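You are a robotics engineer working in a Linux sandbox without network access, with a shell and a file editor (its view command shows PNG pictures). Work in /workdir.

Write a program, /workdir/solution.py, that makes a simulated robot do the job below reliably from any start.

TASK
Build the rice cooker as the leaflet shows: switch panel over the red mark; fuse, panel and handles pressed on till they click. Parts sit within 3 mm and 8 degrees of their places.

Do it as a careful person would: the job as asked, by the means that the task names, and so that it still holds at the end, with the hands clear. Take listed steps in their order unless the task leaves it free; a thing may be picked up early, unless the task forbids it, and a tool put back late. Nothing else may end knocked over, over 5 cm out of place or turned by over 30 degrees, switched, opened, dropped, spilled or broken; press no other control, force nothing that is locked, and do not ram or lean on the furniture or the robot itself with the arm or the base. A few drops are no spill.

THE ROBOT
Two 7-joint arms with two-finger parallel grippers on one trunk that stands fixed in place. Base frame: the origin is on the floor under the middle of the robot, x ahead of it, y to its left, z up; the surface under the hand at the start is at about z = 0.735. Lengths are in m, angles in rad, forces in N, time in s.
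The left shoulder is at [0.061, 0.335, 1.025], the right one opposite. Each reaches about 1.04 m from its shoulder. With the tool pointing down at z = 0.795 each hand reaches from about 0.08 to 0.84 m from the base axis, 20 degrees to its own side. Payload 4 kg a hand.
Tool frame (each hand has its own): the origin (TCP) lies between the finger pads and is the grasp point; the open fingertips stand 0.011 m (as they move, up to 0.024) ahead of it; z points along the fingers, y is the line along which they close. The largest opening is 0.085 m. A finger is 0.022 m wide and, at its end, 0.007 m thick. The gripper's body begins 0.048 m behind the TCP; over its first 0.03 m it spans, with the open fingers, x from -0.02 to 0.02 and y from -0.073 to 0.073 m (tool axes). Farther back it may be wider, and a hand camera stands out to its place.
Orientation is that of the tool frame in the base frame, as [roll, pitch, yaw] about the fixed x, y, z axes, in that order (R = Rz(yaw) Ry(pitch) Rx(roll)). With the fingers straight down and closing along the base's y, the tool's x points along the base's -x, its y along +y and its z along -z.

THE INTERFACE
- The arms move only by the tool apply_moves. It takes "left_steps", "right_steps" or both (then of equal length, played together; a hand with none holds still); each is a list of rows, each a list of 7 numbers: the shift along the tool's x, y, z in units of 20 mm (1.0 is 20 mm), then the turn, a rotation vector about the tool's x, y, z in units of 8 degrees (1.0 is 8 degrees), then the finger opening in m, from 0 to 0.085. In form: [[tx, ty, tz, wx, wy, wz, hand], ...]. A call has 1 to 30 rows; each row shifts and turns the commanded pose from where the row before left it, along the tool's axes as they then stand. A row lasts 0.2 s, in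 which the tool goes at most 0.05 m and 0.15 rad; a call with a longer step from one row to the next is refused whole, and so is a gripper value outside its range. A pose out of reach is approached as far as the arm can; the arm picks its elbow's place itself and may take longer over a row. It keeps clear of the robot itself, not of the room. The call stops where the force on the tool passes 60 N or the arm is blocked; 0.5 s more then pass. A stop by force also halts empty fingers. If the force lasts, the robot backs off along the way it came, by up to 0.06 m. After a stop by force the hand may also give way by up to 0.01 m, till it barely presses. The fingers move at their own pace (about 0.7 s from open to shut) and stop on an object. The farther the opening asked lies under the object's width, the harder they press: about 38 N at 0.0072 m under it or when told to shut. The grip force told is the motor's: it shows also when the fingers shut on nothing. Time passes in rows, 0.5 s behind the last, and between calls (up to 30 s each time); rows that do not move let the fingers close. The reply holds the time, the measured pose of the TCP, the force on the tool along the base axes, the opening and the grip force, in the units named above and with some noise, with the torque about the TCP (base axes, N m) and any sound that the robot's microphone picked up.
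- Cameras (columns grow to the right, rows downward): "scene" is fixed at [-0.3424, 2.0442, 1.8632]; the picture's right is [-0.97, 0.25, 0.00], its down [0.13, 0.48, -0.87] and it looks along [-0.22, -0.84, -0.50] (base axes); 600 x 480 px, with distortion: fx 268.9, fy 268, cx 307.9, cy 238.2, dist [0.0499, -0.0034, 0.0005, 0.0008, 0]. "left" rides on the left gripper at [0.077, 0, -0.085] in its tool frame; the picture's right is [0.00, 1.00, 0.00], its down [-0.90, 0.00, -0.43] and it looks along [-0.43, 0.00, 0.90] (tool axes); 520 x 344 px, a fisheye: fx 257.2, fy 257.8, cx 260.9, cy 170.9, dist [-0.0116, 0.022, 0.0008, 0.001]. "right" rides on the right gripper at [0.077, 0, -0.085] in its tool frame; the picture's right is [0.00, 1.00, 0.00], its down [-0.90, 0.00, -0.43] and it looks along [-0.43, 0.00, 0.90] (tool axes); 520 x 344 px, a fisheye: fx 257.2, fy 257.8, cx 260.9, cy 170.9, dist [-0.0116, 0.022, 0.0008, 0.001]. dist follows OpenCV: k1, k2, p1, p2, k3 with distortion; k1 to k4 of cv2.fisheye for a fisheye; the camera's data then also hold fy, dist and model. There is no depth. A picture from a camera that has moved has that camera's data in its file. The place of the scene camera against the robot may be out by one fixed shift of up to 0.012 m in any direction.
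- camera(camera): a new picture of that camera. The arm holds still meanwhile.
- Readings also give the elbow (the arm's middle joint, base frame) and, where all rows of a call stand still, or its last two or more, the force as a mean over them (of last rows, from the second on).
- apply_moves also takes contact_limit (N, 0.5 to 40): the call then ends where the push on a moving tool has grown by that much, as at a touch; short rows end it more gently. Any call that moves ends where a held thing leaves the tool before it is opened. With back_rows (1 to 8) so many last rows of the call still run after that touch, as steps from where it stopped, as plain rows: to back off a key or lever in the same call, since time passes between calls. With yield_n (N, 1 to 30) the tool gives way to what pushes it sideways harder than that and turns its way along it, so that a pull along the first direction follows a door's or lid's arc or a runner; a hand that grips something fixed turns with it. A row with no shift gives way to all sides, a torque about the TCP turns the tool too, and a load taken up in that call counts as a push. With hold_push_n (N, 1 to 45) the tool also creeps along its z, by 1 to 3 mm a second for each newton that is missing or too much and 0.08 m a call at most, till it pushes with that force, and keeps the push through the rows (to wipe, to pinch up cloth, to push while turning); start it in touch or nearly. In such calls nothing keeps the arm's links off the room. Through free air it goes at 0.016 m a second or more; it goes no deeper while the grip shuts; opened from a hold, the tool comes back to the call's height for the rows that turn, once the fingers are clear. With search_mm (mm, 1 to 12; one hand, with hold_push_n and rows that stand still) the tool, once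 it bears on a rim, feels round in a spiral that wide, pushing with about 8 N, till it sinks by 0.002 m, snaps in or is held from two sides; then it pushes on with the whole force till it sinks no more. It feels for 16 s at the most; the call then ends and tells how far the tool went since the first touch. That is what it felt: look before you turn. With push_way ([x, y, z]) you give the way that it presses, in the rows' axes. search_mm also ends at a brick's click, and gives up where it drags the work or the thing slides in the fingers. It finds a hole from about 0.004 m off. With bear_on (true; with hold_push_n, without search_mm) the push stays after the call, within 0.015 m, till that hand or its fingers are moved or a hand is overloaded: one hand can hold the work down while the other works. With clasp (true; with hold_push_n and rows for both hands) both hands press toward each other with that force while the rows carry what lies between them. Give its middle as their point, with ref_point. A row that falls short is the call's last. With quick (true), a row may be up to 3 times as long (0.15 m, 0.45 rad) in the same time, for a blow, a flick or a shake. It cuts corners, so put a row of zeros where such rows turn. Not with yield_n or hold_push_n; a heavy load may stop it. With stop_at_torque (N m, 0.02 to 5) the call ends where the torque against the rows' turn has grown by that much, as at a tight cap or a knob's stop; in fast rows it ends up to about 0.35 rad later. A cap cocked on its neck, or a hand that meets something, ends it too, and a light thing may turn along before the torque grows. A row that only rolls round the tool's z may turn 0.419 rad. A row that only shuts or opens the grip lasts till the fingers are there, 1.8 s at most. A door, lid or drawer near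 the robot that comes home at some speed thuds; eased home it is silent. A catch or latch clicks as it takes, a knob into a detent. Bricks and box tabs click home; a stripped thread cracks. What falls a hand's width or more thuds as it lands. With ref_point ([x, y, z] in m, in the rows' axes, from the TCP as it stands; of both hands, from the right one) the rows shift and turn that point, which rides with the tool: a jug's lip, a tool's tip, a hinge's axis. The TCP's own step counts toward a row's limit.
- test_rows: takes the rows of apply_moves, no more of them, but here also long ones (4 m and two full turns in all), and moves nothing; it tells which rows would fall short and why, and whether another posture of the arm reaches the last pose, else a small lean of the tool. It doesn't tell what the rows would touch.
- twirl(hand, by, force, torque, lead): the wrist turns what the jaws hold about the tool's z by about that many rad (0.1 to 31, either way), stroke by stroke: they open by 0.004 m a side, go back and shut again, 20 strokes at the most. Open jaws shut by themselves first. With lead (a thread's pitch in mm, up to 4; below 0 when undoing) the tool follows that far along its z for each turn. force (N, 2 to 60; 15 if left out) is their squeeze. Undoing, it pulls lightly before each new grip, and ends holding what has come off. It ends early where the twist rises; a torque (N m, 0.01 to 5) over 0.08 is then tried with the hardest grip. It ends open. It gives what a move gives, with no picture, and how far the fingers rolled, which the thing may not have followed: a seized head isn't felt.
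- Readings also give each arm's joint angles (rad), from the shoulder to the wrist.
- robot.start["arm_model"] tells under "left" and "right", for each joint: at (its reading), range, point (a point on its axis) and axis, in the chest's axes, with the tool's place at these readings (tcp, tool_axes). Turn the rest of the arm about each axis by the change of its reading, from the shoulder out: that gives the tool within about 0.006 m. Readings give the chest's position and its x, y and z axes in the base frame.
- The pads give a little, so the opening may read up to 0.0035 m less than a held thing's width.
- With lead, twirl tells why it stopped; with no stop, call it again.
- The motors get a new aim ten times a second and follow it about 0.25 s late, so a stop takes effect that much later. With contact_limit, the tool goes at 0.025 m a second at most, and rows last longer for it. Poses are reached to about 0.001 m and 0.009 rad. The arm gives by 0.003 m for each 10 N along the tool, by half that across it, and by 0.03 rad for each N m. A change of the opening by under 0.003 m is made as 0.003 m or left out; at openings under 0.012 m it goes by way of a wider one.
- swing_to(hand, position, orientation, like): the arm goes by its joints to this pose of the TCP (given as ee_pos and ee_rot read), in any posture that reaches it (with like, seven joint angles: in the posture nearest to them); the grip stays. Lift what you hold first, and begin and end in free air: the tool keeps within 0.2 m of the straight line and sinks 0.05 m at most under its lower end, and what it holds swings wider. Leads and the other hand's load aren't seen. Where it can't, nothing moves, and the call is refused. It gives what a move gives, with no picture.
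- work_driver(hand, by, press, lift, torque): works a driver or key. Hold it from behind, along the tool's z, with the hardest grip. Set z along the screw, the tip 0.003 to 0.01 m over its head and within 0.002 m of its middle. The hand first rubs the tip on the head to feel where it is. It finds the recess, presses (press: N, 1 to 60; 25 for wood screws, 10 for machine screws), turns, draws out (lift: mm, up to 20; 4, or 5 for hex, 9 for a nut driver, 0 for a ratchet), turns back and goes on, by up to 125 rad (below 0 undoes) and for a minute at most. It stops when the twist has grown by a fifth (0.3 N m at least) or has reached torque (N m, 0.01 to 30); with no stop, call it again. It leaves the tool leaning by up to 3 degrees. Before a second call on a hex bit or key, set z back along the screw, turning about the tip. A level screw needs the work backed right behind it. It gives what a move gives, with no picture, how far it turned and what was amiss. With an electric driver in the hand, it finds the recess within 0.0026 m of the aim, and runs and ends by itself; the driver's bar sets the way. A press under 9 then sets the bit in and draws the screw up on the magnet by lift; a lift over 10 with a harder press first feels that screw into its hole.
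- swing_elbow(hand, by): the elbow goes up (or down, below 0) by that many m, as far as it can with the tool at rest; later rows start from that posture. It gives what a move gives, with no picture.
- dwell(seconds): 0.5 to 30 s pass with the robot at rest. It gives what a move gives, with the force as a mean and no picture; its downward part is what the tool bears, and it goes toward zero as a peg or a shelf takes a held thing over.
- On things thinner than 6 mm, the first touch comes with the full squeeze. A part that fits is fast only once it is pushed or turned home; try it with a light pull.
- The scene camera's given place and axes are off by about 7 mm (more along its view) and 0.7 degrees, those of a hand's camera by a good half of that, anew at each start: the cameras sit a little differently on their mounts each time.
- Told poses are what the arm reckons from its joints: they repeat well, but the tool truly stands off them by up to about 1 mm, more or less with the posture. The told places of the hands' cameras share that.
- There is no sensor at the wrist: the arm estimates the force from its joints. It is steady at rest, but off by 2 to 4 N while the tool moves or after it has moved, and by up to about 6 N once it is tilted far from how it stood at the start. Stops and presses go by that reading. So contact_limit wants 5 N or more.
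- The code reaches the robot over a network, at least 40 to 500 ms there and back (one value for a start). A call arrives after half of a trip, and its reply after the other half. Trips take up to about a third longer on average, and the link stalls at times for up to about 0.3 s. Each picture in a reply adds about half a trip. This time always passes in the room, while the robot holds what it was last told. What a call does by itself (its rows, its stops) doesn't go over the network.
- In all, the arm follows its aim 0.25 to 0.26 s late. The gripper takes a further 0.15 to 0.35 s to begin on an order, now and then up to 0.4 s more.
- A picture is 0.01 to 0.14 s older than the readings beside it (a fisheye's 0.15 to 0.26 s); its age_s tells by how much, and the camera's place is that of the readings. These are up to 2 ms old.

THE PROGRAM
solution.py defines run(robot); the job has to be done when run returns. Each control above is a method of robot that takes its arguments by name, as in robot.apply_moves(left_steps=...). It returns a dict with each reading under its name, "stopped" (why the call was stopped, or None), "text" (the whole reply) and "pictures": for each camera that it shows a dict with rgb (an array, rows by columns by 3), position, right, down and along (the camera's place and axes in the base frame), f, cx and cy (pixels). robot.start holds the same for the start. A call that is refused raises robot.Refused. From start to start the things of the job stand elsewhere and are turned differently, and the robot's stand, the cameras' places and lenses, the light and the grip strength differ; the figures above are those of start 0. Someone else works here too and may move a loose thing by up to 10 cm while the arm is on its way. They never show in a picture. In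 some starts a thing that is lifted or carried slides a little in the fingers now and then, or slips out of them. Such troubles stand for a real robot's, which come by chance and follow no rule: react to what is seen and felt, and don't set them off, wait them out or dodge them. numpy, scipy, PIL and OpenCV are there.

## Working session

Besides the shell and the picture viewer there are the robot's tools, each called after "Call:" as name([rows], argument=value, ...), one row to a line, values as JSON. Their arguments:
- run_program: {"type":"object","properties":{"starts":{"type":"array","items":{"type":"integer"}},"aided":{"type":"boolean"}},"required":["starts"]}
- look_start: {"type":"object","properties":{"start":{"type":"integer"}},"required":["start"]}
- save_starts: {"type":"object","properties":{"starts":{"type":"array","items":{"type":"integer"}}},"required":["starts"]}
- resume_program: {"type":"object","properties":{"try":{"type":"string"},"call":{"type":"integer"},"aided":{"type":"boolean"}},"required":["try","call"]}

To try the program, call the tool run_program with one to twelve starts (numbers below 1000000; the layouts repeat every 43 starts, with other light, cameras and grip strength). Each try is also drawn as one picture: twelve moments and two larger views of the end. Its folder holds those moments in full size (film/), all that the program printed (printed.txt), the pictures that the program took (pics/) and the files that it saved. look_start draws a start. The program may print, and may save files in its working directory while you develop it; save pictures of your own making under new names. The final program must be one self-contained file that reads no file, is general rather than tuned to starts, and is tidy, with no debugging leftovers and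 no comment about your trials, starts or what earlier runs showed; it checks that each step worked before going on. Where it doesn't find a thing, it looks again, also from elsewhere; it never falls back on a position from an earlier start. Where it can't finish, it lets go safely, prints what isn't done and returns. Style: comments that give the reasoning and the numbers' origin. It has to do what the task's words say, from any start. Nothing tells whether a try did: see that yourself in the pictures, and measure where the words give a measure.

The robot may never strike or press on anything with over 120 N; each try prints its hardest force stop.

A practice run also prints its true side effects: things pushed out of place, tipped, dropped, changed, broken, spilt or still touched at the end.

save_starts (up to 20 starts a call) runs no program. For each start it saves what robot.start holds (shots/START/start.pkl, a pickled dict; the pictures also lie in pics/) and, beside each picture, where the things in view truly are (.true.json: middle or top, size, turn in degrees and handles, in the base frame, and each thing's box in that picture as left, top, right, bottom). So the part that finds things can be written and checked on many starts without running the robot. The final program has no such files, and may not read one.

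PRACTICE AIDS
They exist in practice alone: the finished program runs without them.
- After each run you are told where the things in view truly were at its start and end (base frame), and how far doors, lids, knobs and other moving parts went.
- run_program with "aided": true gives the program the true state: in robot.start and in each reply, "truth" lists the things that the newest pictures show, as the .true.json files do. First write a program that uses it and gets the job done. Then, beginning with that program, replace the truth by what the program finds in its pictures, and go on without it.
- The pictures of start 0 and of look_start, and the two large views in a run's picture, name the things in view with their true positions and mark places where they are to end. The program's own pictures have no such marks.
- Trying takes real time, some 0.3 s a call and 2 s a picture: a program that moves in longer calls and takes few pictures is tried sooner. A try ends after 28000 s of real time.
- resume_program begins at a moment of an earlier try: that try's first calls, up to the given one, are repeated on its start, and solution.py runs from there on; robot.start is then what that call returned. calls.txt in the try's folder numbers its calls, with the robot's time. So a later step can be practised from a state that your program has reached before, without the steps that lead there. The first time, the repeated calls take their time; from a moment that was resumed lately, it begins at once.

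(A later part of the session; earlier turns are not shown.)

```bash
cd /workdir && cat src/p1_shapes.py
```

```text
# ---------------------------------------------------------------- shapes (built from millimetres)
# An edge sample is a row of seven numbers: a point, the tangent there, and a polarity:
# +1 where the inside of the outline is the brighter side, -1 the darker, 0 if it varies.

def line(start, end, polarity=0):
    start, end = np.array(start) * MM, np.array(end) * MM
    count = int(np.clip(np.linalg.norm(end - start) / (2 * MM), 3, 16))
    share = (np.arange(count)[:, None] + 1) / (count + 1)
    return np.c_[start + share * (end - start), np.tile([*unit(end - start), polarity], (count, 1))]


def circle(radius, z, at=(0, 0), polarity=0):
    count = int(np.clip(3 * radius, 12, 90))
    angle = np.arange(count) * 2 * np.pi / count
    cos, sin, one = np.cos(angle), np.sin(angle), np.ones(count)
    return np.c_[np.c_[at[0] + radius * cos, at[1] + radius * sin, z * one] * MM,
                 -sin, cos, 0 * one, polarity * one]


def rectangle(xs, ys, z, polarity=0):
    corners = [(xs[0], ys[0], z), (xs[1], ys[0], z), (xs[1], ys[1], z), (xs[0], ys[1], z)]
    return np.vstack([line(corners[i - 1], corners[i], polarity) for i in range(4)])


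def slab(low, high, eye, rays):
    """Where rays enter and leave the space between two values of each coordinate."""
    rays = np.where(np.abs(rays) < 1e-9, 1e-9, rays)
    first, second = (low - eye) / rays, (high - eye) / rays
    return np.minimum(first, second), np.maximum(first, second)


SKIN = 0.3 * MM     # rays meet a solid this far under its surface, so it does not hide its own edges


class Box:
    def __init__(self, xs, ys, zs):
        self.spans = [sorted(xs), sorted(ys), sorted(zs)]
        self.low, self.high = np.array(self.spans).T * MM

    def distance(self, points):
        out = np.maximum(self.low - points, points - self.high)
        return np.linalg.norm(np.maximum(out, 0), axis=1) + np.minimum(out.max(1), 0)

    def hit(self, eye, rays):
        """How far each ray goes before it meets the solid."""
        enter, leave = slab(self.low + SKIN, self.high - SKIN, eye, rays)
        enter, leave = enter.max(1), leave.min(1)
        return np.where((enter < leave) & (leave > 0), enter, np.inf)

    def top(self, polarity):
        xs, ys, zs = self.spans
        return rectangle(xs, ys, zs[1], polarity)

    def edges(self):
        xs, ys, zs = self.spans
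        return np.vstack([rectangle(xs, ys, z) for z in zs]
                         + [line((x, y, zs[0]), (x, y, zs[1])) for x in xs for y in ys])


class Tube:
    """An upright cylinder, with a bore or without."""

    def __init__(self, radius, zs, bore=0, at=(0, 0)):
        self.sizes = radius, zs, at
        self.radius, self.bore, self.at = radius * MM, bore * MM, np.array(at) * MM
        self.low = np.r_[self.at - self.radius, zs[0] * MM]
        self.high = np.r_[self.at + self.radius, zs[1] * MM]

    def distance(self, points):
        radius = np.linalg.norm(points[:, :2] - self.at, axis=1)
        across = np.maximum(radius - self.radius, self.bore - radius if self.bore else -1)
        along = np.maximum(self.low[2] - points[:, 2], points[:, 2] - self.high[2])
        return (np.hypot(np.maximum(across, 0), np.maximum(along, 0))
                + np.minimum(np.maximum(across, along), 0))

    def _within(self, radius, eye, rays):
        offset = eye[:2] - self.at
        square = (rays[:, :2] ** 2).sum(1) + 1e-12
        middle = -rays[:, :2] @ offset / square
        rest = middle ** 2 - (offset @ offset - radius ** 2) / square
        half = np.where(rest > 0, np.sqrt(np.abs(rest)), -np.inf)
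        return middle - half, middle + half

    def hit(self, eye, rays):
        enter, leave = slab(self.low[2] + SKIN, self.high[2] - SKIN, eye[2], rays[:, 2])
        near, far = self._within(self.radius - SKIN, eye, rays)
        enter, leave = np.maximum(enter, near), np.minimum(leave, far)
        if self.bore:
            near, far = self._within(self.bore + SKIN, eye, rays)
            enter = np.where((near < enter) & (enter < far), far, enter)
        return np.where((enter < leave) & (leave > 0), enter, np.inf)

    def edges(self):
        radius, zs, at = self.sizes
        return np.vstack([circle(radius, z, at) for z in zs])

    def flanks(self, eye):
        """The two straight lines of its outline, seen from the eye."""
        radius, zs, at = self.sizes
        offset = eye[:2] - self.at
        heading = np.arctan2(offset[1], offset[0])
        spread = np.arccos(min(1, self.radius / np.linalg.norm(offset)))
        feet = [np.add(at, polar(radius, (heading + side * spread) / DEG)) for side in (-1, 1)]
        return np.vstack([line((*foot, zs[0]), (*foot, zs[1])) for foot in feet])


# A line along which the fingers may close. Costs weigh the planner's choices against each other:
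# 1 is about as bad as leaning the hand by 20 degrees, or as 3 mm less room for the fingers.
Pinch = namedtuple("Pinch", "point direction width cost")
# On the face with this normal, the light points outshine the dark ones by this contrast (in the
# log of one colour channel), at one of these shifts along y. The light ones are taken at the
# percentile 50 + spread, the dark ones at 50 - spread.
Mark = namedtuple("Mark", "normal light dark channel contrast size spread shifts", defaults=(25, [0]))


class Kind:
    """A sort of part, upright, with the origin in the middle of its underside.

    solids:  what the hand must keep clear of, and what hides other things
    edges:   what the cameras see of it; flanked are the tubes whose sides show as well
    folds:   how many turns about its axis leave it the same; a round part counts as having 24
    flips:   whether it is the same upside down
    pinches: where the fingers may close
    bite:    how far under its top the fingertips may reach, in mm
    rests:   the ways it can lie on the bench besides upright
    spare:   how much wider than the part the fingers come down, in mm
    release: how far they open to let it go, in mm
    marks:   what tells apart the faces that its outline leaves alike
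    sole:    edges of its underside that show well only when it does not lie on them
    """

    def __init__(self, name, solids, edges, colour, folds, pinches=(), bite=0, spare=12, release=6,
                 flanked=(), flips=False, rests=(), marks=(), sole=()):
        self.name, self.solids, self.colour = name, solids, colour
        self.flanked, self.marks, self.sole = flanked, marks, sole
        self.edges = np.vstack(edges)
        self.low = np.min([solid.low for solid in solids], axis=0)
        self.high = np.max([solid.high for solid in solids], axis=0)
        self.middle = np.r_[0, 0, self.high[2] / 2]
        self.folds, self.round, self.rests = folds, folds == ROUND, [np.eye(3), *rests]
        self.alike = [spin(2 * np.pi * i / folds) for i in range(folds)]
        if flips:
            over = frame(2 * self.middle, turn(np.pi * X))
            self.alike += [pose @ over for pose in self.alike]
        self.pinches, self.bite, self.spare, self.release = pinches, bite * MM, spare * MM, release * MM
        # The skin is a set of points on its edges, the core one of points within it.
        self.skin = np.vstack([solid.edges()[::2, :3] for solid in solids])
        self.reach = np.linalg.norm(self.skin - self.middle, axis=1).max()
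        cloud = np.random.default_rng(0).uniform(self.low, self.high, (3000, 3))
        self.core = cloud[self.distance(cloud) < -0.5 * MM][:80]

    def distance(self, points):
        return np.min([solid.distance(points) for solid in self.solids], axis=0)


ROUND = 24
RED, GREEN = 0, 1
ON_SIDE, ON_END = turn(np.pi / 2 * X), turn(np.pi / 2 * Y)
HEADINGS = range(0, 360, 15)
PIN_CIRCLE = [polar(42, angle) for angle in (90, 210, 330)]
SOCKET = polar(44, 30)
THERMOSTAT = polar(44, 150)
FRONT_BLADE, FRONT_LEDGE = 91.8, 6      # radius of the blade, height of the ledge under it
SIDE_BLADE, SIDE_LEDGE = 95, 68


def pinch(x, y, degrees, width, cost=0):
    return Pinch(np.array([x, y, 0]) * MM, np.array([*polar(1, degrees), 0]), width * MM, cost)


def across(width):
    """Pinches through the axis of a round part."""
    return [pinch(0, 0, angle, width) for angle in HEADINGS if angle < 180]


def on_wall(inner, outer):
    """Pinches with one finger on either side of a ring."""
    return [pinch(*polar((inner + outer) / 2, angle), angle, outer - inner) for angle in HEADINGS]


def under_flange(wall, flange, overhang, width, lean):
    """Pinches on a flanged rim. Upright pads would touch the flange alone, and the pot would
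    swing about it; so they lean until the outer fingertip props the wall below."""
    pinches = []
    for angle in HEADINGS:
        out = np.array([*polar(1, angle), 0])
        direction = np.cos(lean * DEG) * out - np.sin(lean * DEG) * Z
        tip = wall * out + (flange - overhang / np.tan(lean * DEG)) * Z - width / 2 * direction
        pinches.append(Pinch(tip * MM, direction, width * MM, 0))
    return pinches


def patch(xs, ys, zs):
    return np.array(list(itertools.product(xs, ys, zs))) * MM


def block(name, length, width, height, colour, folds, **more):
    """Pinches through the middle, and 5 mm off it to keep the fingers farther from something.
    The edges are rounded, so they show 0.3 mm within the box."""
    box = Box((-length / 2, length / 2), (-width / 2, width / 2), (0, height))
    seen = Box(*np.add(box.spans, (0.3, -0.3)))
    pinches = [Pinch((height / 2 * Z + offset) * MM, axis, size * MM, 0.3 * offset.any())
               for axis, size in ((X, length), (Y, width), (Z, height))
               for offset in (0 * X, *(5 * np.eye(3)), *(-5 * np.eye(3))) if offset @ axis == 0]
    return Kind(name, [box], [seen.edges()], colour, folds, pinches, **more)


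# All sizes were triangulated from close pictures of the parts.
# The base's red mark, the shell's front ledge and the switch arm's bar point along -y.
SOCKET_BOX = Box((SOCKET[0] - 16.4, SOCKET[0] + 16.4), (SOCKET[1] - 9.4, SOCKET[1] + 9.4), (8, 14))
BASE = Kind(
    "base",
    [Tube(81, (0, 8)), Tube(81, (8, 16), 72), Tube(76.5, (16, 26), 72), Tube(4.8, (8, 26)),
     Tube(8, (8, 18.7), at=THERMOSTAT), *[Tube(3, (8, 18), at=pin) for pin in PIN_CIRCLE],
     SOCKET_BOX,
     Box((-9.5, -5.5), (-62, -50), (8, 18)), Box((5.5, 9.5), (-62, -50), (8, 18))],
    [circle(72.1, 25.9, polarity=-1), circle(72, 8.8, polarity=1), circle(81, 15.9),
     circle(3.6, 26, polarity=1), circle(8, 18.7, THERMOSTAT, 1),
     *[circle(2.2, 18, pin, 1) for pin in PIN_CIRCLE], SOCKET_BOX.top(1)],
    "dark", 1, across(9.6), bite=15)
POST_TUBE = Tube(7.6, (0, 22), 3.3)
POST = Kind("ceramic post", [POST_TUBE], [POST_TUBE.edges(), circle(3.4, 20.7)], "pale", ROUND,
            across(15.2), bite=15, flanked=[POST_TUBE], flips=True, rests=[ON_SIDE])
LETTERS = patch(range(-10, 11), (-1.5, 0, 1.5), [16])
FUSE = block("thermal fuse", 26, 12, 16, "orange", 2, bite=8, rests=[ON_SIDE, ON_END],
             marks=[Mark(Z, LETTERS, LETTERS, RED, 0.17, 3 * MM)])
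LEVER_FACES = [[circle(11, z), line((-4.5, -12, z), (-4.5, -67, z)), line((-4.5, -67, z), (4.5, -67, z)),
                line((4.5, -67, z), (4.5, -12, z))] for z in (0, 8)]
LEVER = Kind(
    "switch arm", [Tube(11, (0, 8), 5.5), Box((-4.5, 4.5), (-67, -9), (0, 8))],
    [*LEVER_FACES[1], circle(6.3, 8, polarity=-1)], "pale", 1,
    [pinch(0, -28, 0, 9), pinch(0, -42, 0, 9, 1), pinch(0, -55, 0, 9, 2), Pinch(4 * MM * Z, Z, 8 * MM, 0),
     *[pinch(0, 0, angle, 22, 2.5) for angle in (0, 15, -15)]], bite=6, sole=LEVER_FACES[0])
ON_EDGE = ON_END @ turn(5.6 * DEG * Z)        # the switch arm on the rim of its hub and the tip of its bar
SPRING_TUBE = Tube(8, (0, 12), 6)
SPRING = Kind("sensor spring", [SPRING_TUBE], [circle(8.05, z, polarity=1) for z in (1, 11.3)],
              "gold", ROUND, across(16), bite=9, flanked=[SPRING_TUBE], flips=True, rests=[ON_SIDE])
PIN_TOP = Kind("middle pin's top", [Tube(3.6, (9, 10))], [circle(3.6, 10, polarity=1)], "pale", ROUND)
# A flat pad, 22 mm wide, meets the plate's bore 8.3 mm from its middle.
PLATE = Kind(
    "heating plate", [Tube(60, (11, 19), 13.8), *[Tube(3, (0, 11), at=pin) for pin in PIN_CIRCLE]],
    [circle(60.2, 19.3), circle(60, 11), circle(13.8, 18.3), *[circle(4.2, 19, pin) for pin in PIN_CIRCLE]],
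    "pale", 3, on_wall(8.3, 60), bite=9, spare=8)
SENSOR_TUBE = Tube(12.4, (0, 16))
DOT = Mark(Z, patch((-6, 6), (-6, 6), [16]), patch((-1, 1), (-1, 1), [16]), GREEN, 0.3, 7 * MM)
DOT_AREA = patch(range(-4, 5, 2), range(-4, 5, 2), [16])
SENSOR = Kind("pot sensor", [SENSOR_TUBE], [SENSOR_TUBE.edges(), circle(3.8, 16, polarity=-1)], "pale",
              ROUND, across(24.8), bite=9, flanked=[SENSOR_TUBE], rests=[ON_SIDE], marks=[DOT])
SHELL_TUBE = Tube(81, (0, 100), 77)
LEDGES = [Box((-20.5, 20.5), (-100, -80), (0, FRONT_LEDGE)),
          *[Box((80 * s, 102 * s), (-15.3, 15.3), (SIDE_LEDGE - 4, SIDE_LEDGE)) for s in (-1, 1)]]
BLADES = [Box((-10, 10), (-FRONT_BLADE - 2, -FRONT_BLADE + 2), (FRONT_LEDGE, 20.6)),
          *[Box((x - 2.2, x + 2.2), (-10, 10), (SIDE_LEDGE, 78.6)) for x in (-SIDE_BLADE, SIDE_BLADE)]]
SHELL = Kind(
    "shell", [SHELL_TUBE, *LEDGES, *BLADES],
    [circle(81, 100, polarity=1), circle(77, 99.7, polarity=-1), circle(81, 0), circle(77, 1),
     *[box.top(-1) for box in LEDGES], *[box.top(1) for box in BLADES]],
    "pale", 1, on_wall(76.2, 81), bite=20, spare=20, flanked=[SHELL_TUBE])
LAMPS = Mark(-Y, patch((-12, -10, 10, 12), [-8], (46, 48)), patch((-19, -2, 2, 19), [-8], (46, 48)),
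             GREEN, 0.4, 8 * MM)
# Seen at a slant, the slot's lit wall is as bright as the face; only a strip of it is dark.
SLOT = Mark(-Z, patch((-19, -17, 17, 19), [0], [0]), patch((-7, -3, 3, 7), [0], [0]),
            RED, 0.24, 8 * MM, 0, np.arange(-3, 4) * MM)
PANEL = block("switch panel", 46, 16, 56, "red", 1, bite=20, rests=[ON_SIDE, ON_END], marks=[LAMPS, SLOT])
HANDLE = block("side handle", 46, 22, 17, "dark", 2, bite=11, rests=[ON_SIDE, ON_END], marks=[SLOT])
POT_TUBE = Tube(71.8, (7, 88), 68.7)
POT = Kind(
    "inner pot", [POT_TUBE, Tube(77, (86, 89.4), 70), Tube(69, (0, 10))],
    [circle(76.8, 89.4, polarity=1), circle(68.8, 88, polarity=-1), circle(72, 8), circle(68.9, 9.9)],
    "dark", ROUND, under_flange(71.8, 86, 4.3, 8.4, 25), spare=24, release=11, flanked=[POT_TUBE])
KNOB_TUBE = Tube(15, (31, 42))
LID = Kind(
    "lid", [Tube(66, (0, 8)), Tube(78, (8, 10.6)), Tube(55, (10, 17)), Tube(30, (17, 22)),
            Tube(7, (22, 31)), KNOB_TUBE],
    [circle(78, 10.2), circle(15.2, 42)], "pale", ROUND, across(30), bite=12, spare=16,
    flanked=[KNOB_TUBE])

COUNTS = {SHELL: 1, BASE: 1, POT: 1, LID: 1, PLATE: 1,
          PANEL: 1, FUSE: 1, LEVER: 1, HANDLE: 2, SENSOR: 1, SPRING: 1, POST: 3}
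LARGE = [SHELL, BASE, POT, LID, PLATE]
# Where the shut fingers push the parts that have play in their seats: the radius of the face (a
# wall from inside, the knob from outside) and a height so low that the part slides and does not tip.
SHOVES = {SHELL: (77 * MM, 68 * MM), POT: (68.7 * MM, 57 * MM), LID: (-15 * MM, 32 * MM)}
FLOORS = {BASE: 8 * MM, PLATE: 19 * MM}       # level faces on which a dropped part may come to lie


def obstacle(name, *solids):
    return Kind(name, solids, [solid.edges() for solid in solids], None, 1)


# The furniture keeps its place around the middle of the blue mat (x ahead, y to the left).
MAT_HALF = np.array([185, 350]) * MM
WALL = obstacle("wall", Box((-700, 700), (-500, -385), (-100, 900)))
NEXT_PLACE = obstacle("parts of the next workplace", Box((-160, 400), (400, 1000), (0, 18)),
                      Box((-160, 400), (432, 1000), (0, 70)), Tube(95, (0, 45), at=(85, 476)))
LEAFLET = obstacle("leaflet", Box((0, 60), (-215, 215), (0, 340)))
LEAFLET_ON_MAT = frame((178 * MM, 0, 0), turn(37 * DEG * Y))
IDLE_HAND = obstacle("other hand", Tube(105, (-30, 400)))
# The bright brims of pot and lid are easily taken for the shell's rim in their shadow,
# so they count as hiding what lies within 5 mm of them.
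BRIMS = {POT: obstacle("brim", Tube(82, (88, 89), 73)), LID: obstacle("brim", Tube(82, (9, 10), 73))}


class Thing:
    """A part or a piece of furniture. Once it is mounted, it goes along with its host."""

    def __init__(self, kind, pose):
        self.kind, self.faces_known = kind, not kind.marks
        self.join(None, None, pose)

    def join(self, host, step, pose):
        """From now on it sits on this host, or on none, by this step of the leaflet."""
        self.host, self.step = host, step
        self.pose = pose

    @property
    def pose(self):
        return self.host.pose @ self._pose if self.host else self._pose

    @pose.setter
    def pose(self, pose):
        self._pose = inverse(self.host.pose) @ pose if self.host else pose

    @property
    def middle(self):
        return carry(self.pose, self.kind.middle)

    def distance(self, points):
        return self.kind.distance(carry(inverse(self.pose), points))

    def hit(self, eye, rays):
        eye, rays = carry(inverse(self.pose), eye), rays @ self.pose[:3, :3]
        enter, leave = slab(self.kind.low, self.kind.high, eye, rays)
        near, length = enter.max(1) < leave.min(1), np.full(len(rays), np.inf)
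        if near.any():
            length[near] = np.min([solid.hit(eye, rays[near]) for solid in self.kind.solids], axis=0)
        return length


def resting(kind, x, y, heading, rest=np.eye(3), floor=BENCH_Z):
    """The pose of a part that rests at the height of the floor, with its middle over x, y."""
    axes = turn(heading * Z) @ rest
    middle = axes @ kind.middle
    return frame((x - middle[0], y - middle[1], floor - (kind.skin @ axes[2]).min()), axes)


# ---------------------------------------------------------------- the gripper

CAMERA = np.array([0.077, 0, -0.085])         # in the tool frame, as the task gives it
MOUNT = frame(CAMERA, turn(-25.5 * DEG * Y) @ turn(90 * DEG * Z))
WRIST = 0.31                                  # from the tool point back to the wrist's middle
PAD = 11 * MM                                 # half a finger's width


def tip_ahead(opening):
    """How far the fingertips stand ahead of the tool point: they swing on 57.5 mm links,
    from 11 mm when open to 24 mm when shut."""
    return np.sqrt(0.0575 ** 2 - (opening / 2 - 0.0055) ** 2) - 0.033


def pad_edges(side):
    """The edges of one open finger's pad that the hand's own camera sees."""
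    return np.vstack([line((-10.6, 42.6 * side, -24), (-10.6, 42.6 * side, 6), side),
                      line((-8, 42.6 * side, 9.9), (8, 42.6 * side, 9.9), side),
                      line((11, 44 * side, -26), (11, 44 * side, 6), -side),
                      line((11, 49.2 * side, -26), (11, 49.2 * side, -3), side),
                      line((11, 44 * side, 6.5), (11, 49 * side, 6.5), side),
                      line((11, 44 * side, -27.2), (11, 49 * side, -27.2), side)])


PADS = Kind("pads", [Box((-8, 8), (45 * side, 48 * side), (-24, 5)) for side in (-1, 1)],
            [pad_edges(side) for side in (-1, 1)], None, 1)


@cache
def hand_balls(opening):
    """Balls (x, y, z, radius) that cover the hand, measured in pictures of one hand by the other.
    The fingers are bare points; all the rest is made some 4 mm too large."""
    half, tip = opening / 2 / MM, tip_ahead(opening) / MM
    balls = [(x, side * (half + y), tip - back, 0)
             for side in (-1, 1) for x in (-11, -4, 4, 11)
             for back, thick in ((0, 7), (5, 9), (11, 11), (18, 13), (26, 14), (36, 15))
             for y in (0, thick)]
    for side, x in itertools.product((-1, 1), (-9, 9)):
        balls += [(x, side * (half + y), tip - 50, 12) for y in (8, 24)]
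        balls += [(x, side * y, z, 14) for y, z in ((half / 2 + 42, -58), (60, -80), (30, -60))]
    balls += [(x, y, -60, 13) for x in (-9, 9) for y in (-12, 12)]
    balls += [(0, 0, -85, 30), (-43, -10, -92, 18), (-43, 10, -92, 18), (-43, 0, -108, 22),
              (82, 0, -98, 27), (55, 0, -115, 18), (60, -25, -148, 29), (60, 25, -148, 29)]
    balls += [(0, 0, z, 44) for z in (-125, -160, -195)]
    balls += [(0, 0, z, 56) for z in (-235, -275, -310)]
    return np.array(balls) * MM


def hand_screens(opening):
    """Boxes that hide from the hand's camera what the fingers and their links hide."""
    half, tip = opening / 2 / MM, tip_ahead(opening) / MM
    boxes = [Box((-21, 21), (-78, 78), (-100, tip - 52))]
    for side in (-1, 1):
        boxes += [Box((-12.5, 12.5), (side * half, side * (half + 15)), (tip - 40, tip + 1.5)),
                  Box((-21, 21), (side * (half - 3), side * (half + 36)), (-60, tip - 36))]
    return boxes
```

```bash
cd /workdir && cat src/p0_head.py src/p2_vision.py
```

```text
"""Build the rice cooker of the leaflet, part by part.

The program keeps a model of the bench: every part is a few boxes and tubes with a pose.
The hand cameras find the parts by their outlines and colours, and each pose is fitted
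anew just before the part is gripped or something is put on it. A small planner chooses
hand, grip and way so that nothing is touched; a part that lies on its side, or that no
single grip can bring to its seat, is first stood on a free spot of the bench. Every part
is seen in its seat, or heard to click, before the next one is fetched. After any mishap the
whole bench is looked over again and the step begins anew.

Lengths are in metres (MM turns millimetres into them), poses are 4 x 4 matrices in the
robot's base frame.
"""
import heapq
import itertools
from collections import Counter, namedtuple
from contextlib import contextmanager, suppress
from functools import cache, cached_property

import cv2
import numpy as np
from numpy.linalg import inv as inverse
from scipy.spatial.transform import Rotation

MM = 0.001
DEG = np.pi / 180
X, Y, Z = np.eye(3)
BENCH_Z = 0.735                       # the top of the bench, as the task gives it


class Trouble(Exception):
    """A step did not come off; the text says what was seen or felt."""


# ---------------------------------------------------------------- poses

def turn(vector):
    """The rotation matrix of a rotation vector."""
    return cv2.Rodrigues(np.asarray(vector, float))[0]


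def turn_vector(matrix):
    return Rotation.from_matrix(matrix).as_rotvec()


def frame(origin=(0, 0, 0), axes=np.eye(3)):
    pose = np.eye(4)
    pose[:3, :3], pose[:3, 3] = axes, origin
    return pose


def spin(angle):
    return frame(axes=turn(angle * Z))


def raised(pose, height):
    return frame(height * Z) @ pose


def carry(pose, points):
    """Points given in the pose's own axes, in the outer frame."""
    return points @ pose[:3, :3].T + pose[:3, 3]


def nudged(pose, step, axes, pivot):
    """The pose shifted by step[:3] and turned about the pivot by step[3:], both in these axes."""
    rotation = turn(axes @ step[3:])
    return frame(pivot - rotation @ pivot + axes @ step[:3], rotation) @ pose


def apart(a, b):
    """The distance and the angle between two poses."""
    cosine = (np.trace(a[:3, :3].T @ b[:3, :3]) - 1) / 2
    return np.linalg.norm(a[:3, 3] - b[:3, 3]), np.arccos(np.clip(cosine, -1, 1))


def unit(vectors):
    return vectors / (np.linalg.norm(vectors, axis=-1, keepdims=True) + 1e-12)


def polar(radius, degrees):
    return radius * np.cos(degrees * DEG), radius * np.sin(degrees * DEG)


# ---------------------------------------------------------------- pictures

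def sample(image, pixels, mode=cv2.INTER_LINEAR):
    return cv2.remap(image, pixels.astype(np.float32), None, mode, borderMode=cv2.BORDER_REPLICATE)


class Eye:
    """What is learnt about one hand's camera: how it really sits, and its colour cast."""

    def __init__(self):
        self.error = np.zeros(6)      # shift and turn, in the camera's own axes
        self.gain = np.ones(3)


class Shot:
    """One fisheye picture of a hand camera. Its place is reckoned from the pose of the tool, not
    taken as told, so that what is seen and where the hand goes share the arm's errors."""

    def __init__(self, picture, eye, tool, opening):
        self.picture, self.eye, self.tool = picture, eye, tool
        self.rgb, self.lens = picture["rgb"], picture["dist"]
        self.focal = np.array([picture["f"], picture["fy"]])
        self.centre = np.array([picture["cx"], picture["cy"]])
        self.screens = [] if opening is None else hand_screens(opening)

    @property
    def pose(self):
        return self.tool @ MOUNT @ frame(self.eye.error[:3], turn(self.eye.error[3:]))

    @property
    def place(self):
        return self.pose[:3, 3]

    @cached_property
    def _light(self):
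        """The square root evens out the contrast of edges in light and in shadow."""
        return cv2.GaussianBlur(np.sqrt(self.rgb.astype(np.float32) / 255 + 0.01), (0, 0), 0.6)

    @cached_property
    def _yellow(self):
        """The spring's coils glitter all over; only its hue shows where it ends."""
        _, green, blue = cv2.split(cv2.GaussianBlur(np.float32(self.rgb * self.eye.gain + 10), (0, 0), 0.6))
        return np.dstack([0.3 * np.clip(np.log(green / blue), 0.05, 0.6)] * 3)

    def tones(self, kind):
        """The picture in which to look for the edges of this kind of part."""
        return self._yellow if kind.colour == "gold" else self._light

    def _stretch(self, angle):
        return 1 + sum(k * angle ** (2 * i + 2) for i, k in enumerate(self.lens))

    def project(self, points):
        local = carry(inverse(self.pose), points)
        off_axis = np.hypot(local[..., 0], local[..., 1]) + 1e-12
        angle = np.minimum(np.arctan2(off_axis, local[..., 2]), 1.6)
        scale = angle * self._stretch(angle) / off_axis
        return self.centre + self.focal * local[..., :2] * scale[..., None]

    def rays(self, pixels):
        flat = (pixels - self.centre) / self.focal
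        angle = stretched = np.linalg.norm(flat, axis=-1)
        for _ in range(4):
            angle = stretched / self._stretch(angle)
        local = np.concatenate([unit(flat) * np.sin(angle)[..., None], np.cos(angle)[..., None]], -1)
        return local @ self.pose[:3, :3].T

    def covers(self, pixels):
        """The picture's corners are black from 1.05 focal lengths on."""
        size = np.array(self.rgb.shape[1::-1])
        return (np.all((pixels > 4) & (pixels < size - 5), axis=-1)
                & (np.linalg.norm((pixels - self.centre) / self.focal, axis=-1) < 1.02))

    def free_run(self, rays, things):
        """How far the rays go before they meet the hand or one of the things."""
        eye, local = carry(inverse(self.tool), self.place), rays @ self.tool[:3, :3]
        return np.min([box.hit(eye, local) for box in self.screens]
                      + [thing.hit(self.place, rays) for thing in things], axis=0)

    def open_view(self, things):
        """A mask of the picture: 1 where neither the hand nor one of the things is in the way."""
        shape = self.rgb.shape[1::-1]
        grid = np.stack(np.meshgrid(*[np.arange(1.5, size, 4) for size in shape]), -1)
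        pixels = grid.reshape(-1, 2)
        free = self.covers(pixels) & np.isinf(self.free_run(self.rays(pixels), things))
        return cv2.resize(free.reshape(grid.shape[:2]).astype(np.float32), shape)

    def shows(self, points, things):
        length = np.linalg.norm(points - self.place, axis=1)
        return (self.covers(self.project(points))
                & (self.free_run(unit(points - self.place), things) > length - 0.5 * MM))

    def edges_of(self, thing, others):
        """The thing's edge samples that should be in sight, in its own frame."""
        kind, eye = thing.kind, carry(inverse(thing.pose), self.place)
        edges = np.vstack([kind.edges, *(tube.flanks(eye) for tube in kind.flanked),
                           *(kind.sole if thing.pose[2, 2] < 0.7 else [])])
        return edges[self.shows(carry(thing.pose, edges[:, :3]), [thing, *others])]

    def outline(self, pose, edges):
        """Pixels of the edge samples, and their normals (inward) in the picture."""
        pixels = self.project(carry(pose, edges[:, :3]))
        along = unit(self.project(carry(pose, edges[:, :3] + 0.1 * MM * edges[:, 3:6])) - pixels)
        return pixels, np.c_[along[:, 1], -along[:, 0]]

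    def colour_at(self, points):
        return sample(self.rgb, self.project(points)[None])[0] * self.eye.gain


# ---------------------------------------------------------------- fitting a part's pose to its edges

FAINT = 0.025       # a step in tone over one pixel that stands clear of the cameras' grain

# The task gives about 4 mm, more along the view, and 0.4 degrees for a hand camera's mount.
MOUNT_DOUBT = np.r_[3 * MM, 3 * MM, 5 * MM, [0.4 * DEG] * 3]

Fit = namedtuple("Fit", "share count")    # the share of the visible edge samples that were found
CONVINCING, CERTAIN = 0.4, 0.6            # a bare mat shows 0.1, a part in full light 0.8
PLENTY = 50                               # fewer samples than this may fit by chance
CLOSE = (5, 4, 3, 2, 1.5)                 # search widths in pixels for a close picture


def edge_strength(steps, polarity):
    """The strength of steps in tone (last axis: colours), nil where they go the wrong way."""
    wrong = polarity * steps.sum(-1) < 0
    return np.where(wrong, 0, np.linalg.norm(steps, axis=-1))


def snap(tones, pixels, normals, polarity, reach):
    """The strongest edge within reach of each pixel along its normal: offset and strength."""
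    offsets = np.arange(-reach - 0.75, reach + 0.76, 0.25)
    path = pixels[:, None] + offsets[:, None] * normals[:, None]
    sideways = 0.7 * normals[:, None, ::-1] * (1, -1)
    profile = sum(sample(tones, path + k * sideways, cv2.INTER_CUBIC) for k in (-1, 0, 1)) / 3
    strength = edge_strength(profile[:, 4:] - profile[:, :-4], polarity[:, None])
    before, at, after = strength[:, :-2], strength[:, 1:-1], strength[:, 2:]
    offsets = offsets[3:-3]
    # Only true peaks count, and of two alike the nearer one.
    rank = np.where((at >= before) & (at > after), at, 0) * np.exp(-0.5 * (offsets / reach) ** 2)
    best = np.arange(len(pixels)), rank.argmax(1)
    bend = before[best] - 2 * at[best] + after[best] - 1e-9
    shift = np.clip(0.5 * (before[best] - after[best]) / bend, -1, 1)
    return offsets[best[1]] + 0.25 * shift, np.where(rank[best] > 0, at[best], 0)


def with_riders(things, others):
    """The things and what is mounted on them, each with all that may hide it. The edges of
    what is mounted on a thing count as its own."""
    return [(thing, [other for other in things + others if other is not thing])
            for thing in things + [other for other in others if other.host in things]]


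def sweep(thing, shots, others, spans, axes=np.eye(3), pivot=None):
    """Move the thing to the best of a grid of poses. spans: {degree of freedom: values}."""
    start, pivot = thing.pose, thing.middle if pivot is None else pivot
    steps = np.zeros((np.prod([len(values) for values in spans.values()]), 6))
    steps[:, list(spans)] = list(itertools.product(*spans.values()))
    score = np.zeros(len(steps))
    turns, group = np.unique(steps[:, 3:], axis=0, return_inverse=True)
    for shot in shots:
        smooth = cv2.GaussianBlur(shot.tones(thing.kind), (0, 0), 0.7)
        slopes = [cv2.Sobel(smooth, -1, 1 - i, i, scale=1 / 8) for i in range(2)]
        for index, (part, screens) in itertools.product(range(len(turns)), with_riders([thing], others)):
            thing.pose = nudged(start, np.r_[0, 0, 0, turns[index]], axes, pivot)
            edges, members = shot.edges_of(part, screens), group.ravel() == index
            if len(edges):
                _, normals = shot.outline(part.pose, edges)
                shifts = steps[members, :3] @ axes.T
                pixels = shot.project(carry(part.pose, edges[:, :3]) + shifts[:, None])
                slope = sum(sample(slopes[i], pixels) * normals[:, i, None] for i in range(2))
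                strength = edge_strength(slope, edges[:, 6])
                # A blank surface scores about 0.25, and so must an edge that is out of sight.
                score[members] += (strength / (strength + FAINT) - 0.25).sum(1)
    thing.pose = nudged(start, steps[score.argmax()], axes, pivot)


def refine(things, shots, others, doubt, axes=np.eye(3), reaches=(3, 2, 1.5, 1.5), pads=()):
    """Least-squares fit of the things' poses to the edges near their outlines.

    doubt: how far off each of the six degrees of freedom (in these axes) may be; 0 holds it.
    pads: pictures of the open fingers; the mounts of these cameras are then fitted as well."""
    pairs = [(shot, thing, screens) for shot in shots for thing, screens in with_riders(things, others)]
    pairs += [(shot, Thing(PADS, shot.tool), []) for shot in pads]
    eyes = [shot.eye for shot in pads]
    starts, errors = [(thing.pose, thing.middle) for thing in things], [eye.error for eye in eyes]
    scale = np.array([doubt] * len(things) + [MOUNT_DOUBT] * len(eyes), float)
    free = np.nonzero(scale)

    def adopt(values):
        steps = np.zeros(scale.shape)
        steps[free] = values * scale[free]
        for thing, (start, pivot), step in zip(things, starts, steps):
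            thing.pose = nudged(start, step, axes, pivot)
        for eye, error, step in zip(eyes, errors, steps[len(things):]):
            eye.error = error + step

    def misses():
        return np.concatenate([((shot.project(carry(thing.pose, points)) - found) * normals).sum(1)
                               for shot, thing, points, found, normals in matches])

    values = np.zeros(len(free[0]))
    for reach in reaches:
        matches, strengths, worths = [], [], []
        for shot, thing, screens in pairs:
            edges = shot.edges_of(thing, screens)
            if len(edges):
                pixels, normals = shot.outline(thing.pose, edges)
                offset, strength = snap(shot.tones(thing.kind), pixels, normals, edges[:, 6], reach)
                matches.append((shot, thing, edges[:, :3], pixels + offset[:, None] * normals, normals))
                strengths.append(strength)
                # The pads alone are free of the arm's error of up to 1 mm, which a whole picture shares.
                worths.append(np.full(len(edges), 100 if thing.kind is PADS else 1))
        if not matches:
            return Fit(0, 0)
        strength, miss, slopes = np.concatenate(strengths), misses(), []
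        for probe in np.eye(len(values)) * 1e-3:
            adopt(values + probe)
            slopes.append((misses() - miss) / 1e-3)
        slopes, change = np.reshape(slopes, (len(values), len(miss))).T, np.zeros(len(values))
        for _ in range(5):
            # Neighbouring samples err together, so each counts as good to one pixel only.
            weight = np.concatenate(worths) * strength ** 2 / (strength ** 2 + (2 * FAINT) ** 2)
            weight = weight / (1 + ((miss + slopes @ change) / (reach / 3)) ** 2)
            change = -np.linalg.solve(slopes.T * weight @ slopes + np.eye(len(values)),
                                      slopes.T @ (weight * miss) + values)
        values = values + change
        adopt(values)
    return Fit(np.mean((np.abs(misses()) < 1.1) & (strength > FAINT)), len(strength))


def settle(thing, shots, others, shift=6 * MM, swing=6 * DEG):
    """Fit a thing that rests on something level and is within shift and swing of its pose."""
    kind = thing.kind
    upright_round = kind.round and abs(thing.pose[2, 2]) > 0.9
    slides = np.linspace(-shift, shift, 2 * int(np.ceil(shift / (1.2 * MM))) + 1)
    swings = np.linspace(-swing, swing, 2 * int(np.ceil(swing * kind.reach / (2.5 * MM))) + 1)
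    sweep(thing, shots, others, {0: slides, 1: slides, 5: [0] if upright_round else swings})
    return refine([thing], shots, others, (3 * MM, 3 * MM, 0, 0, 0, 0 if upright_round else 5 * DEG))


def refit(thing, shots, others, doubt, spans, axes=np.eye(3), pivot=None):
    """Fit a thing from its pose, and in case it has slid, from the best of a grid of poses
    (see sweep). That second fit counts only if it is clearly the better one."""
    start = thing.pose
    near, near_pose = refine([thing], shots, others, doubt, axes, CLOSE), thing.pose
    thing.pose = start
    sweep(thing, shots, others, spans, axes, pivot)
    wide = refine([thing], shots, others, doubt, axes, CLOSE)
    # Two standard errors of a share are one over the root of the count at the most.
    if wide.count > PLENTY and wide.share > max(near.share + wide.count ** -0.5, CERTAIN):
        return wide
    thing.pose = near_pose
    return near
```

```bash
cd /workdir && cat src/p3_arm.py; sed -n 255,272p src/p5_job.py; cat src/x.py; cat ed.py; cat t112.py; cat resume.txt
```

```text
# ---------------------------------------------------------------- arms

OPEN = 85 * MM
STRETCH = 0.725         # shoulder to wrist: 10 mm short of a straight arm
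FOLDED = 0.315          # the same with the elbow 0.2 rad short of its limit
PACE, TURNING = 45 * MM, 0.14                 # a row may take 50 mm and 0.15 rad
TOUCH = 6               # N: the least contact that the arm tells from its own motion
SPRINGINESS = 0.7 * MM  # for each newton: read off as a push is taken back step by step
SAG = 0.85 * MM         # the cameras' heights show the tool this much under its reading
FINGERS_DOWN = np.diag([-1.0, 1, -1])


def tool_axes(heading, lean=(0, 0, 0)):
    """Fingers down with the camera facing along the heading, then leant by a level turn."""
    return turn(lean) @ turn(heading * Z) @ FINGERS_DOWN


def heading_and_lean(pose):
    hinge = np.cross(-Z, pose[:3, 2])
    lean = unit(hinge) * np.arctan2(np.linalg.norm(hinge), -pose[2, 2])
    level = turn(-lean) @ pose[:3, :3] @ FINGERS_DOWN
    return np.arctan2(level[1, 0], level[0, 0]), lean


def glide(start, end, laps=0, pace=PACE):
    """Poses, one a row, on the straight line; laps adds whole turns to the shortest turn."""
    (heading, lean), (last_heading, last_lean) = heading_and_lean(start), heading_and_lean(end)
    swing = (last_heading - heading + np.pi) % (2 * np.pi) - np.pi + 2 * np.pi * laps
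    shift, tip = end[:3, 3] - start[:3, 3], last_lean - lean
    count = 1 + int(max(np.linalg.norm(shift) / pace, (abs(swing) + np.linalg.norm(tip)) / TURNING))
    return [frame(start[:3, 3] + share * shift, tool_axes(heading + share * swing, lean + share * tip))
            for share in np.arange(1, count + 1) / count]


class Chain:
    """The joints of one arm, from the robot's own model of it."""

    def __init__(self, model, chest):
        self.zero, self.limits = np.array(model["at"]), np.array(model["range"])
        self.axes = unit(np.array(model["axis"]) @ chest[:3, :3].T)
        self.points = carry(chest, np.array(model["point"]))
        self.tool = chest @ frame(
            model["tcp"], Rotation.from_matrix(np.transpose(model["tool_axes"])).as_matrix())
        self.shoulder = self.points[1]
        self.upper_arm, self.forearm = np.linalg.norm(self.points[[3, 5]] - self.points[[1, 3]], axis=1)

    def forward(self, angles):
        """The tool's pose, and a point and the direction of each joint's axis."""
        rotation, shift, points, axes = np.eye(3), np.zeros(3), [], []
        for axis, point, change in zip(self.axes, self.points, angles - self.zero):
            points.append(rotation @ point + shift)
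            axes.append(rotation @ axis)
            rotation = rotation @ turn(axis * change)
            shift = points[-1] - rotation @ point
        return frame(shift, rotation) @ self.tool, np.array(points), np.array(axes)

    def follow(self, angles, poses, spare):
        """The joint angles and elbow places on the way through these poses, or None where a
        joint gets nearer to its limit than spare. Like the robot, it moves the joints least."""
        # A straight wrist loses a way of turning, so it keeps to the side that it is bent to.
        limits = self.limits.copy()
        limits[5, int(angles[5] < 0)] = 0
        least = np.minimum(limits[:, 0] + spare, angles - 0.01)
        most = np.maximum(limits[:, 1] - spare, angles + 0.01)
        elbows = []
        for pose in poses:
            for _ in range(2):
                tool, points, axes = self.forward(angles)
                miss = np.r_[pose[:3, 3] - tool[:3, 3],
                             cv2.Rodrigues(pose[:3, :3] @ tool[:3, :3].T)[0][:, 0]]
                rates = np.c_[np.cross(axes, tool[:3, 3] - points), axes]
                angles = angles + rates @ np.linalg.solve(rates.T @ rates + 1e-4 * np.eye(6), miss)
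            if np.any(angles < least) or np.any(angles > most):
                return None
            elbows.append(points[3])
        return angles, np.array(elbows)

    def wrist(self, poses):
        """The way from the shoulder to the wrist."""
        return poses[..., :3, 3] - WRIST * poses[..., :3, 2] - self.shoulder

    def leeway(self, poses):
        """How far the arm, elbow up, is from too straight or too folded at each of these poses.
        The wrist's bend has to lie between 0.3 and 1.85 rad; a radian of it counts as 0.15 m."""
        along, length = unit(self.wrist(poses)), np.linalg.norm(self.wrist(poses), axis=-1)
        droop = np.arccos(np.clip((self.forearm ** 2 + length ** 2 - self.upper_arm ** 2)
                                  / (2 * self.forearm * length), -1, 1))[..., None]
        forearm = np.cos(droop) * along - np.sin(droop) * unit(Z - along * along[..., 2:])
        bend = np.arccos(np.clip((forearm * poses[..., :3, 2]).sum(-1), -1, 1))
        margins = STRETCH - length, length - FOLDED, 0.15 * (bend - 0.3), 0.15 * (1.85 - bend)
        return np.min(margins, axis=0)

    def drawn_in(self, pose):
        """The pose, shifted level toward the shoulder as far as is needed to reach it."""
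        out = self.wrist(pose)
        excess = np.linalg.norm(out[:2]) - np.sqrt(max(STRETCH ** 2 - out[2] ** 2, 0))
        return frame(-max(excess, 0) * unit(out * (1, 1, 0))) @ pose


class Hand:
    """One arm with its gripper and camera."""

    def __init__(self, robot, side):
        self.robot, self.side, self.eye = robot, side, Eye()
        start = robot.start
        self.chain = Chain(start["arm_model"][side],
                           frame(start["chest position"], np.transpose(start["chest axes"])))
        # What it carries, that thing's pose in the tool, its width there, and where it was taken.
        self.load = self.hold = self.width = self.origin = None
        self.clicked = self.gauged = False
        self.droop = 0                                    # how far it stands lower than most arms do
        self.read(start)
        self.aim, self.asked = self.pose, OPEN
        self.look(start)

    def read(self, reply):
        def own(name):
            return np.array(reply[f"{self.side}_{name}"])

        self.pose = frame(own("ee_pos") - self.droop * Z,
                          Rotation.from_euler("xyz", own("ee_rot")).as_matrix())
        self.angles, self.opening = own("joint angles"), float(own("opening"))
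        self.stopped = reply["stopped"]
        self.clicked |= any(sound in reply.get("heard", "") for sound in ("snap", "click"))
        if self.load:
            self.load.pose = self.pose @ self.hold

    def correct_height(self, droop):
        self.droop, self.pose, self.aim = droop, raised(self.pose, -droop), raised(self.aim, -droop)

    def _send(self, poses, **options):
        """One call that goes through the poses, one a row."""
        rows = []
        for before, after in zip([self.aim] + poses, poses):
            step = inverse(before) @ after
            rows.append([*(step[:3, 3] / (20 * MM)).tolist(),
                         *(turn_vector(step[:3, :3]) / (8 * DEG)).tolist(), float(self.asked)])
        self.read(self.robot.apply_moves(**{f"{self.side}_steps": rows}, **options))
        self.aim = self.pose if self.stopped else poses[-1]
        if self.load and not self.holds():                # a grip that has given way may take again
            self.opening = float(self.robot.dwell(seconds=2)[f"{self.side}_opening"])
        if self.load and not self.holds():
            raise Trouble(f"the {self.load.kind.name} has slipped out of the fingers")

    def holds(self):
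        """Whether the fingers stand as far apart as their load is wide, less what the pads give."""
        return abs(self.opening - self.width) < 3 * MM

    def play(self, poses, feeling=False):
        """Go through the poses in free air; feeling, it goes slowly and stops at a light touch."""
        for first in range(0, len(poses), 30):
            self._send(poses[first:first + 30], **{"contact_limit": 2 * TOUCH} if feeling else {})
            if self.stopped:
                raise Trouble(f"the {self.side} hand was {self.stopped}")
            # Rows count from the commanded pose, which the arm trails by up to 0.5 mm. So the
            # aim is kept by reckoning, and only drawn toward the readings.
            trail = self.pose[:3, 3] - self.aim[:3, 3]
            trust = 1 if feeling or np.linalg.norm(trail) > 1.5 * MM else 0.25
            twist = turn_vector(self.pose[:3, :3] @ self.aim[:3, :3].T)
            self.aim = nudged(self.aim, trust * np.r_[trail, twist], np.eye(3), self.aim[:3, 3])

    def ease_to(self, pose, pace=8 * MM):
        """A slow straight move with two rows of rest, that ends within 0.3 mm."""
        self.play(glide(self.aim, pose, pace=pace) + [pose, pose])

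    def sink_to(self, height, pace):
        """Go straight down to this height, or to the first touch; it ends without pressing.
        Feeling moves come out up to 5 % long or short, so each stretch starts from the reading."""
        line = self.aim
        while True:
            poses = glide(self.aim, raised(line, height - line[2, 3]), pace=pace)
            self._send(poses[:30], contact_limit=TOUCH)
            self.aim = raised(line, self.pose[2, 3] - line[2, 3])
            if self.stopped:
                return
            if len(poses) <= 30:
                break
        if self.pose[2, 3] > height + MM:
            self._send([raised(self.aim, self.pose[2, 3] - height - 0.5 * MM)])
            self.aim = raised(line, self.pose[2, 3] - line[2, 3])

    def push(self, force, goal):
        """Press straight down with this force and, once it bears, shift the aim level to the goal.
        The push lasts after the call: the aim then lies under the tool by the arm's give."""
        aside = (goal - self.aim)[:3, 3] * (1, 1, 0)
        poses = [frame(share * aside) @ self.aim for share in np.clip(np.arange(-1, 9) / 4, 0, 1)]
        self._send(poses, hold_push_n=force, push_way=(-self.aim[2, :3]).tolist())
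        if not self.stopped:
            self.aim = raised(self.aim, self.pose[2, 3] - force * SPRINGINESS - self.aim[2, 3])

    def grip(self, opening):
        self.asked = np.clip(opening, 0, OPEN)
        self._send([self.aim] * 2)

    def lift_elbow(self, allowed=60 * MM):
        """The elbow creeps sideways from move to move; at its highest it is clear of the wall."""
        elbow, wrist = self.chain.forward(self.angles)[1][[3, 5]] - self.chain.shoulder
        if abs(elbow @ unit(np.cross(wrist, Z))) > allowed:
            self.read(self.robot.swing_elbow(hand=self.side, by=0.2))
            self.aim = self.pose

    def plain_posture(self):
        """Shoulder and wrist can each be bent the other way, with the joints on either side of the
        bend half a turn on. Of these postures, the one that keeps them far from their limits."""
        angles = self.angles.copy()
        shoulder, wrist = angles[:3], angles[4:]
        for joints, twisted in ((shoulder, np.abs(shoulder[::2]).sum() > np.pi), (wrist, wrist[1] < 0)):
            if twisted:
                joints[:] = joints * (1, -1, 1) - np.sign(joints) * (np.pi, 0, np.pi)
        return angles

    def untwist(self):
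        """Swing into the plain posture, with the fingers down."""
        axes = Rotation.from_matrix(tool_axes(heading_and_lean(self.aim)[0]))
        self.read(self.robot.swing_to(hand=self.side, position=self.aim[:3, 3].tolist(),
                                      orientation=axes.as_euler("xyz").tolist(),
                                      like=self.plain_posture().tolist()))
        self.aim = self.pose

    def look(self, reply=None):
        picture = (reply or self.robot.camera(camera=self.side))["pictures"][self.side]
        self.shot = Shot(picture, self.eye, raised(self.pose, -SAG), self.opening)
        return self.shot

    def imagine(self, tool):
        """The camera as it would stand at another pose, to tell what would be in sight there."""
        return Shot(self.shot.picture, self.eye, tool, OPEN)
                 for distance in (115, 145, 180, 230)]
        hands = sorted(self.hands, key=lambda hand: np.linalg.norm(hand.aim[:3, 3] - thing.middle))
        for out, bearing, distance in sorted(views, key=lambda view: -view[0] @ normal / view[2]):
            for hand, twist, lean in itertools.product(hands, (45, -45, 85, -85), (15, 0)):
                axes = tool_axes(bearing + twist * DEG, lean * DEG * unit(np.cross(Z, out)))
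                tool = frame(thing.middle + distance * out - axes @ CAMERA, axes)
                if (out @ normal > 0.45 and hand.chain.leeway(tool) > 0
                        and hand.imagine(tool).shows(points, self.around(thing)).mean() > 0.95
                        and self.bench.gap(hand, [tool], hand_balls(OPEN)) > 10 * MM
                        and self.bench.way(hand, hand.aim, hand.angles, tool, OPEN)):
                    return self.approach(hand, tool, OPEN)
        return None

    def look_down(self, thing, heading, hands=None):
        """A picture from above with all of a large thing's rim in it; or None."""
        for hand, aside in itertools.product(hands or (self.right, self.left), (0, 30, -30, 60, -60)):
            axes = tool_axes((heading + aside) * DEG)
            tool = frame(carry(thing.pose, thing.kind.high * Z) + axes @ (-20 * MM, 0, -90 * MM), axes)

RESUME = tuple(eval(open("/workdir/resume.txt").read()))


def experiment(job, steps):
    job.handled = {step.kind for step in STEPS[:STEPS.index(steps[0]) + 1]}
    stop = STEPS[STEPS.index(steps[0]) + (2 if steps[0].kind is PLATE else 1):]
    del STEPS[STEPS.index(stop[0]):]
    job.build((Trouble,))
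    job.withdraw((Trouble,))
def sub(path, old, new, count=1):
    s=open(path).read()
    assert s.count(old)>=1, (path, old[:60])
    assert count!=1 or s.count(old)==1, (path, old[:60], s.count(old))
    open(path,'w').write(s.replace(old,new))
def between(path, start, end, new):
    s=open(path).read(); a=s.index(start); b=s.index(end,a)
    open(path,'w').write(s[:a]+new+s[b:])
P0,P1,P2,P2B,P3,P4,P5=[f'/workdir/src/{n}.py' for n in 'p0_head p1_shapes p2_vision p2b_find p3_arm p4_plan p5_job'.split()]
from jl import *
for st,c0,c1 in((352,748,786),(352,787,828),(362,725,761),(362,762,800)):
    job,L,shots=job_at(54,st,c0)
    sh=[s for s in shots if c0<=s.call<=c1]
    print(st,len(sh),[ (t['centre'],t['tilt']) for t in sh[-3].truth if t['name']=='inner pot'])
    others=[t for t in job.around(None) if t.kind is not POT];t0=time.time()
    C=leaning(POT,8,job.bench.corners,sh,others);print(time.time()-t0)
    for t in C:
        m0=t.middle;a0=np.arccos(t.pose[2,2])/DEG
        f=fit_found(t,sh,others,True)
        print(np.round(m0/MM),round(a0),'->',np.round(t.middle/MM),round(np.arccos(t.pose[2,2])/DEG),np.round(f,2),has_colour(t,sh,others))
    print(time.time()-t0)
("042_start269", 289)
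```

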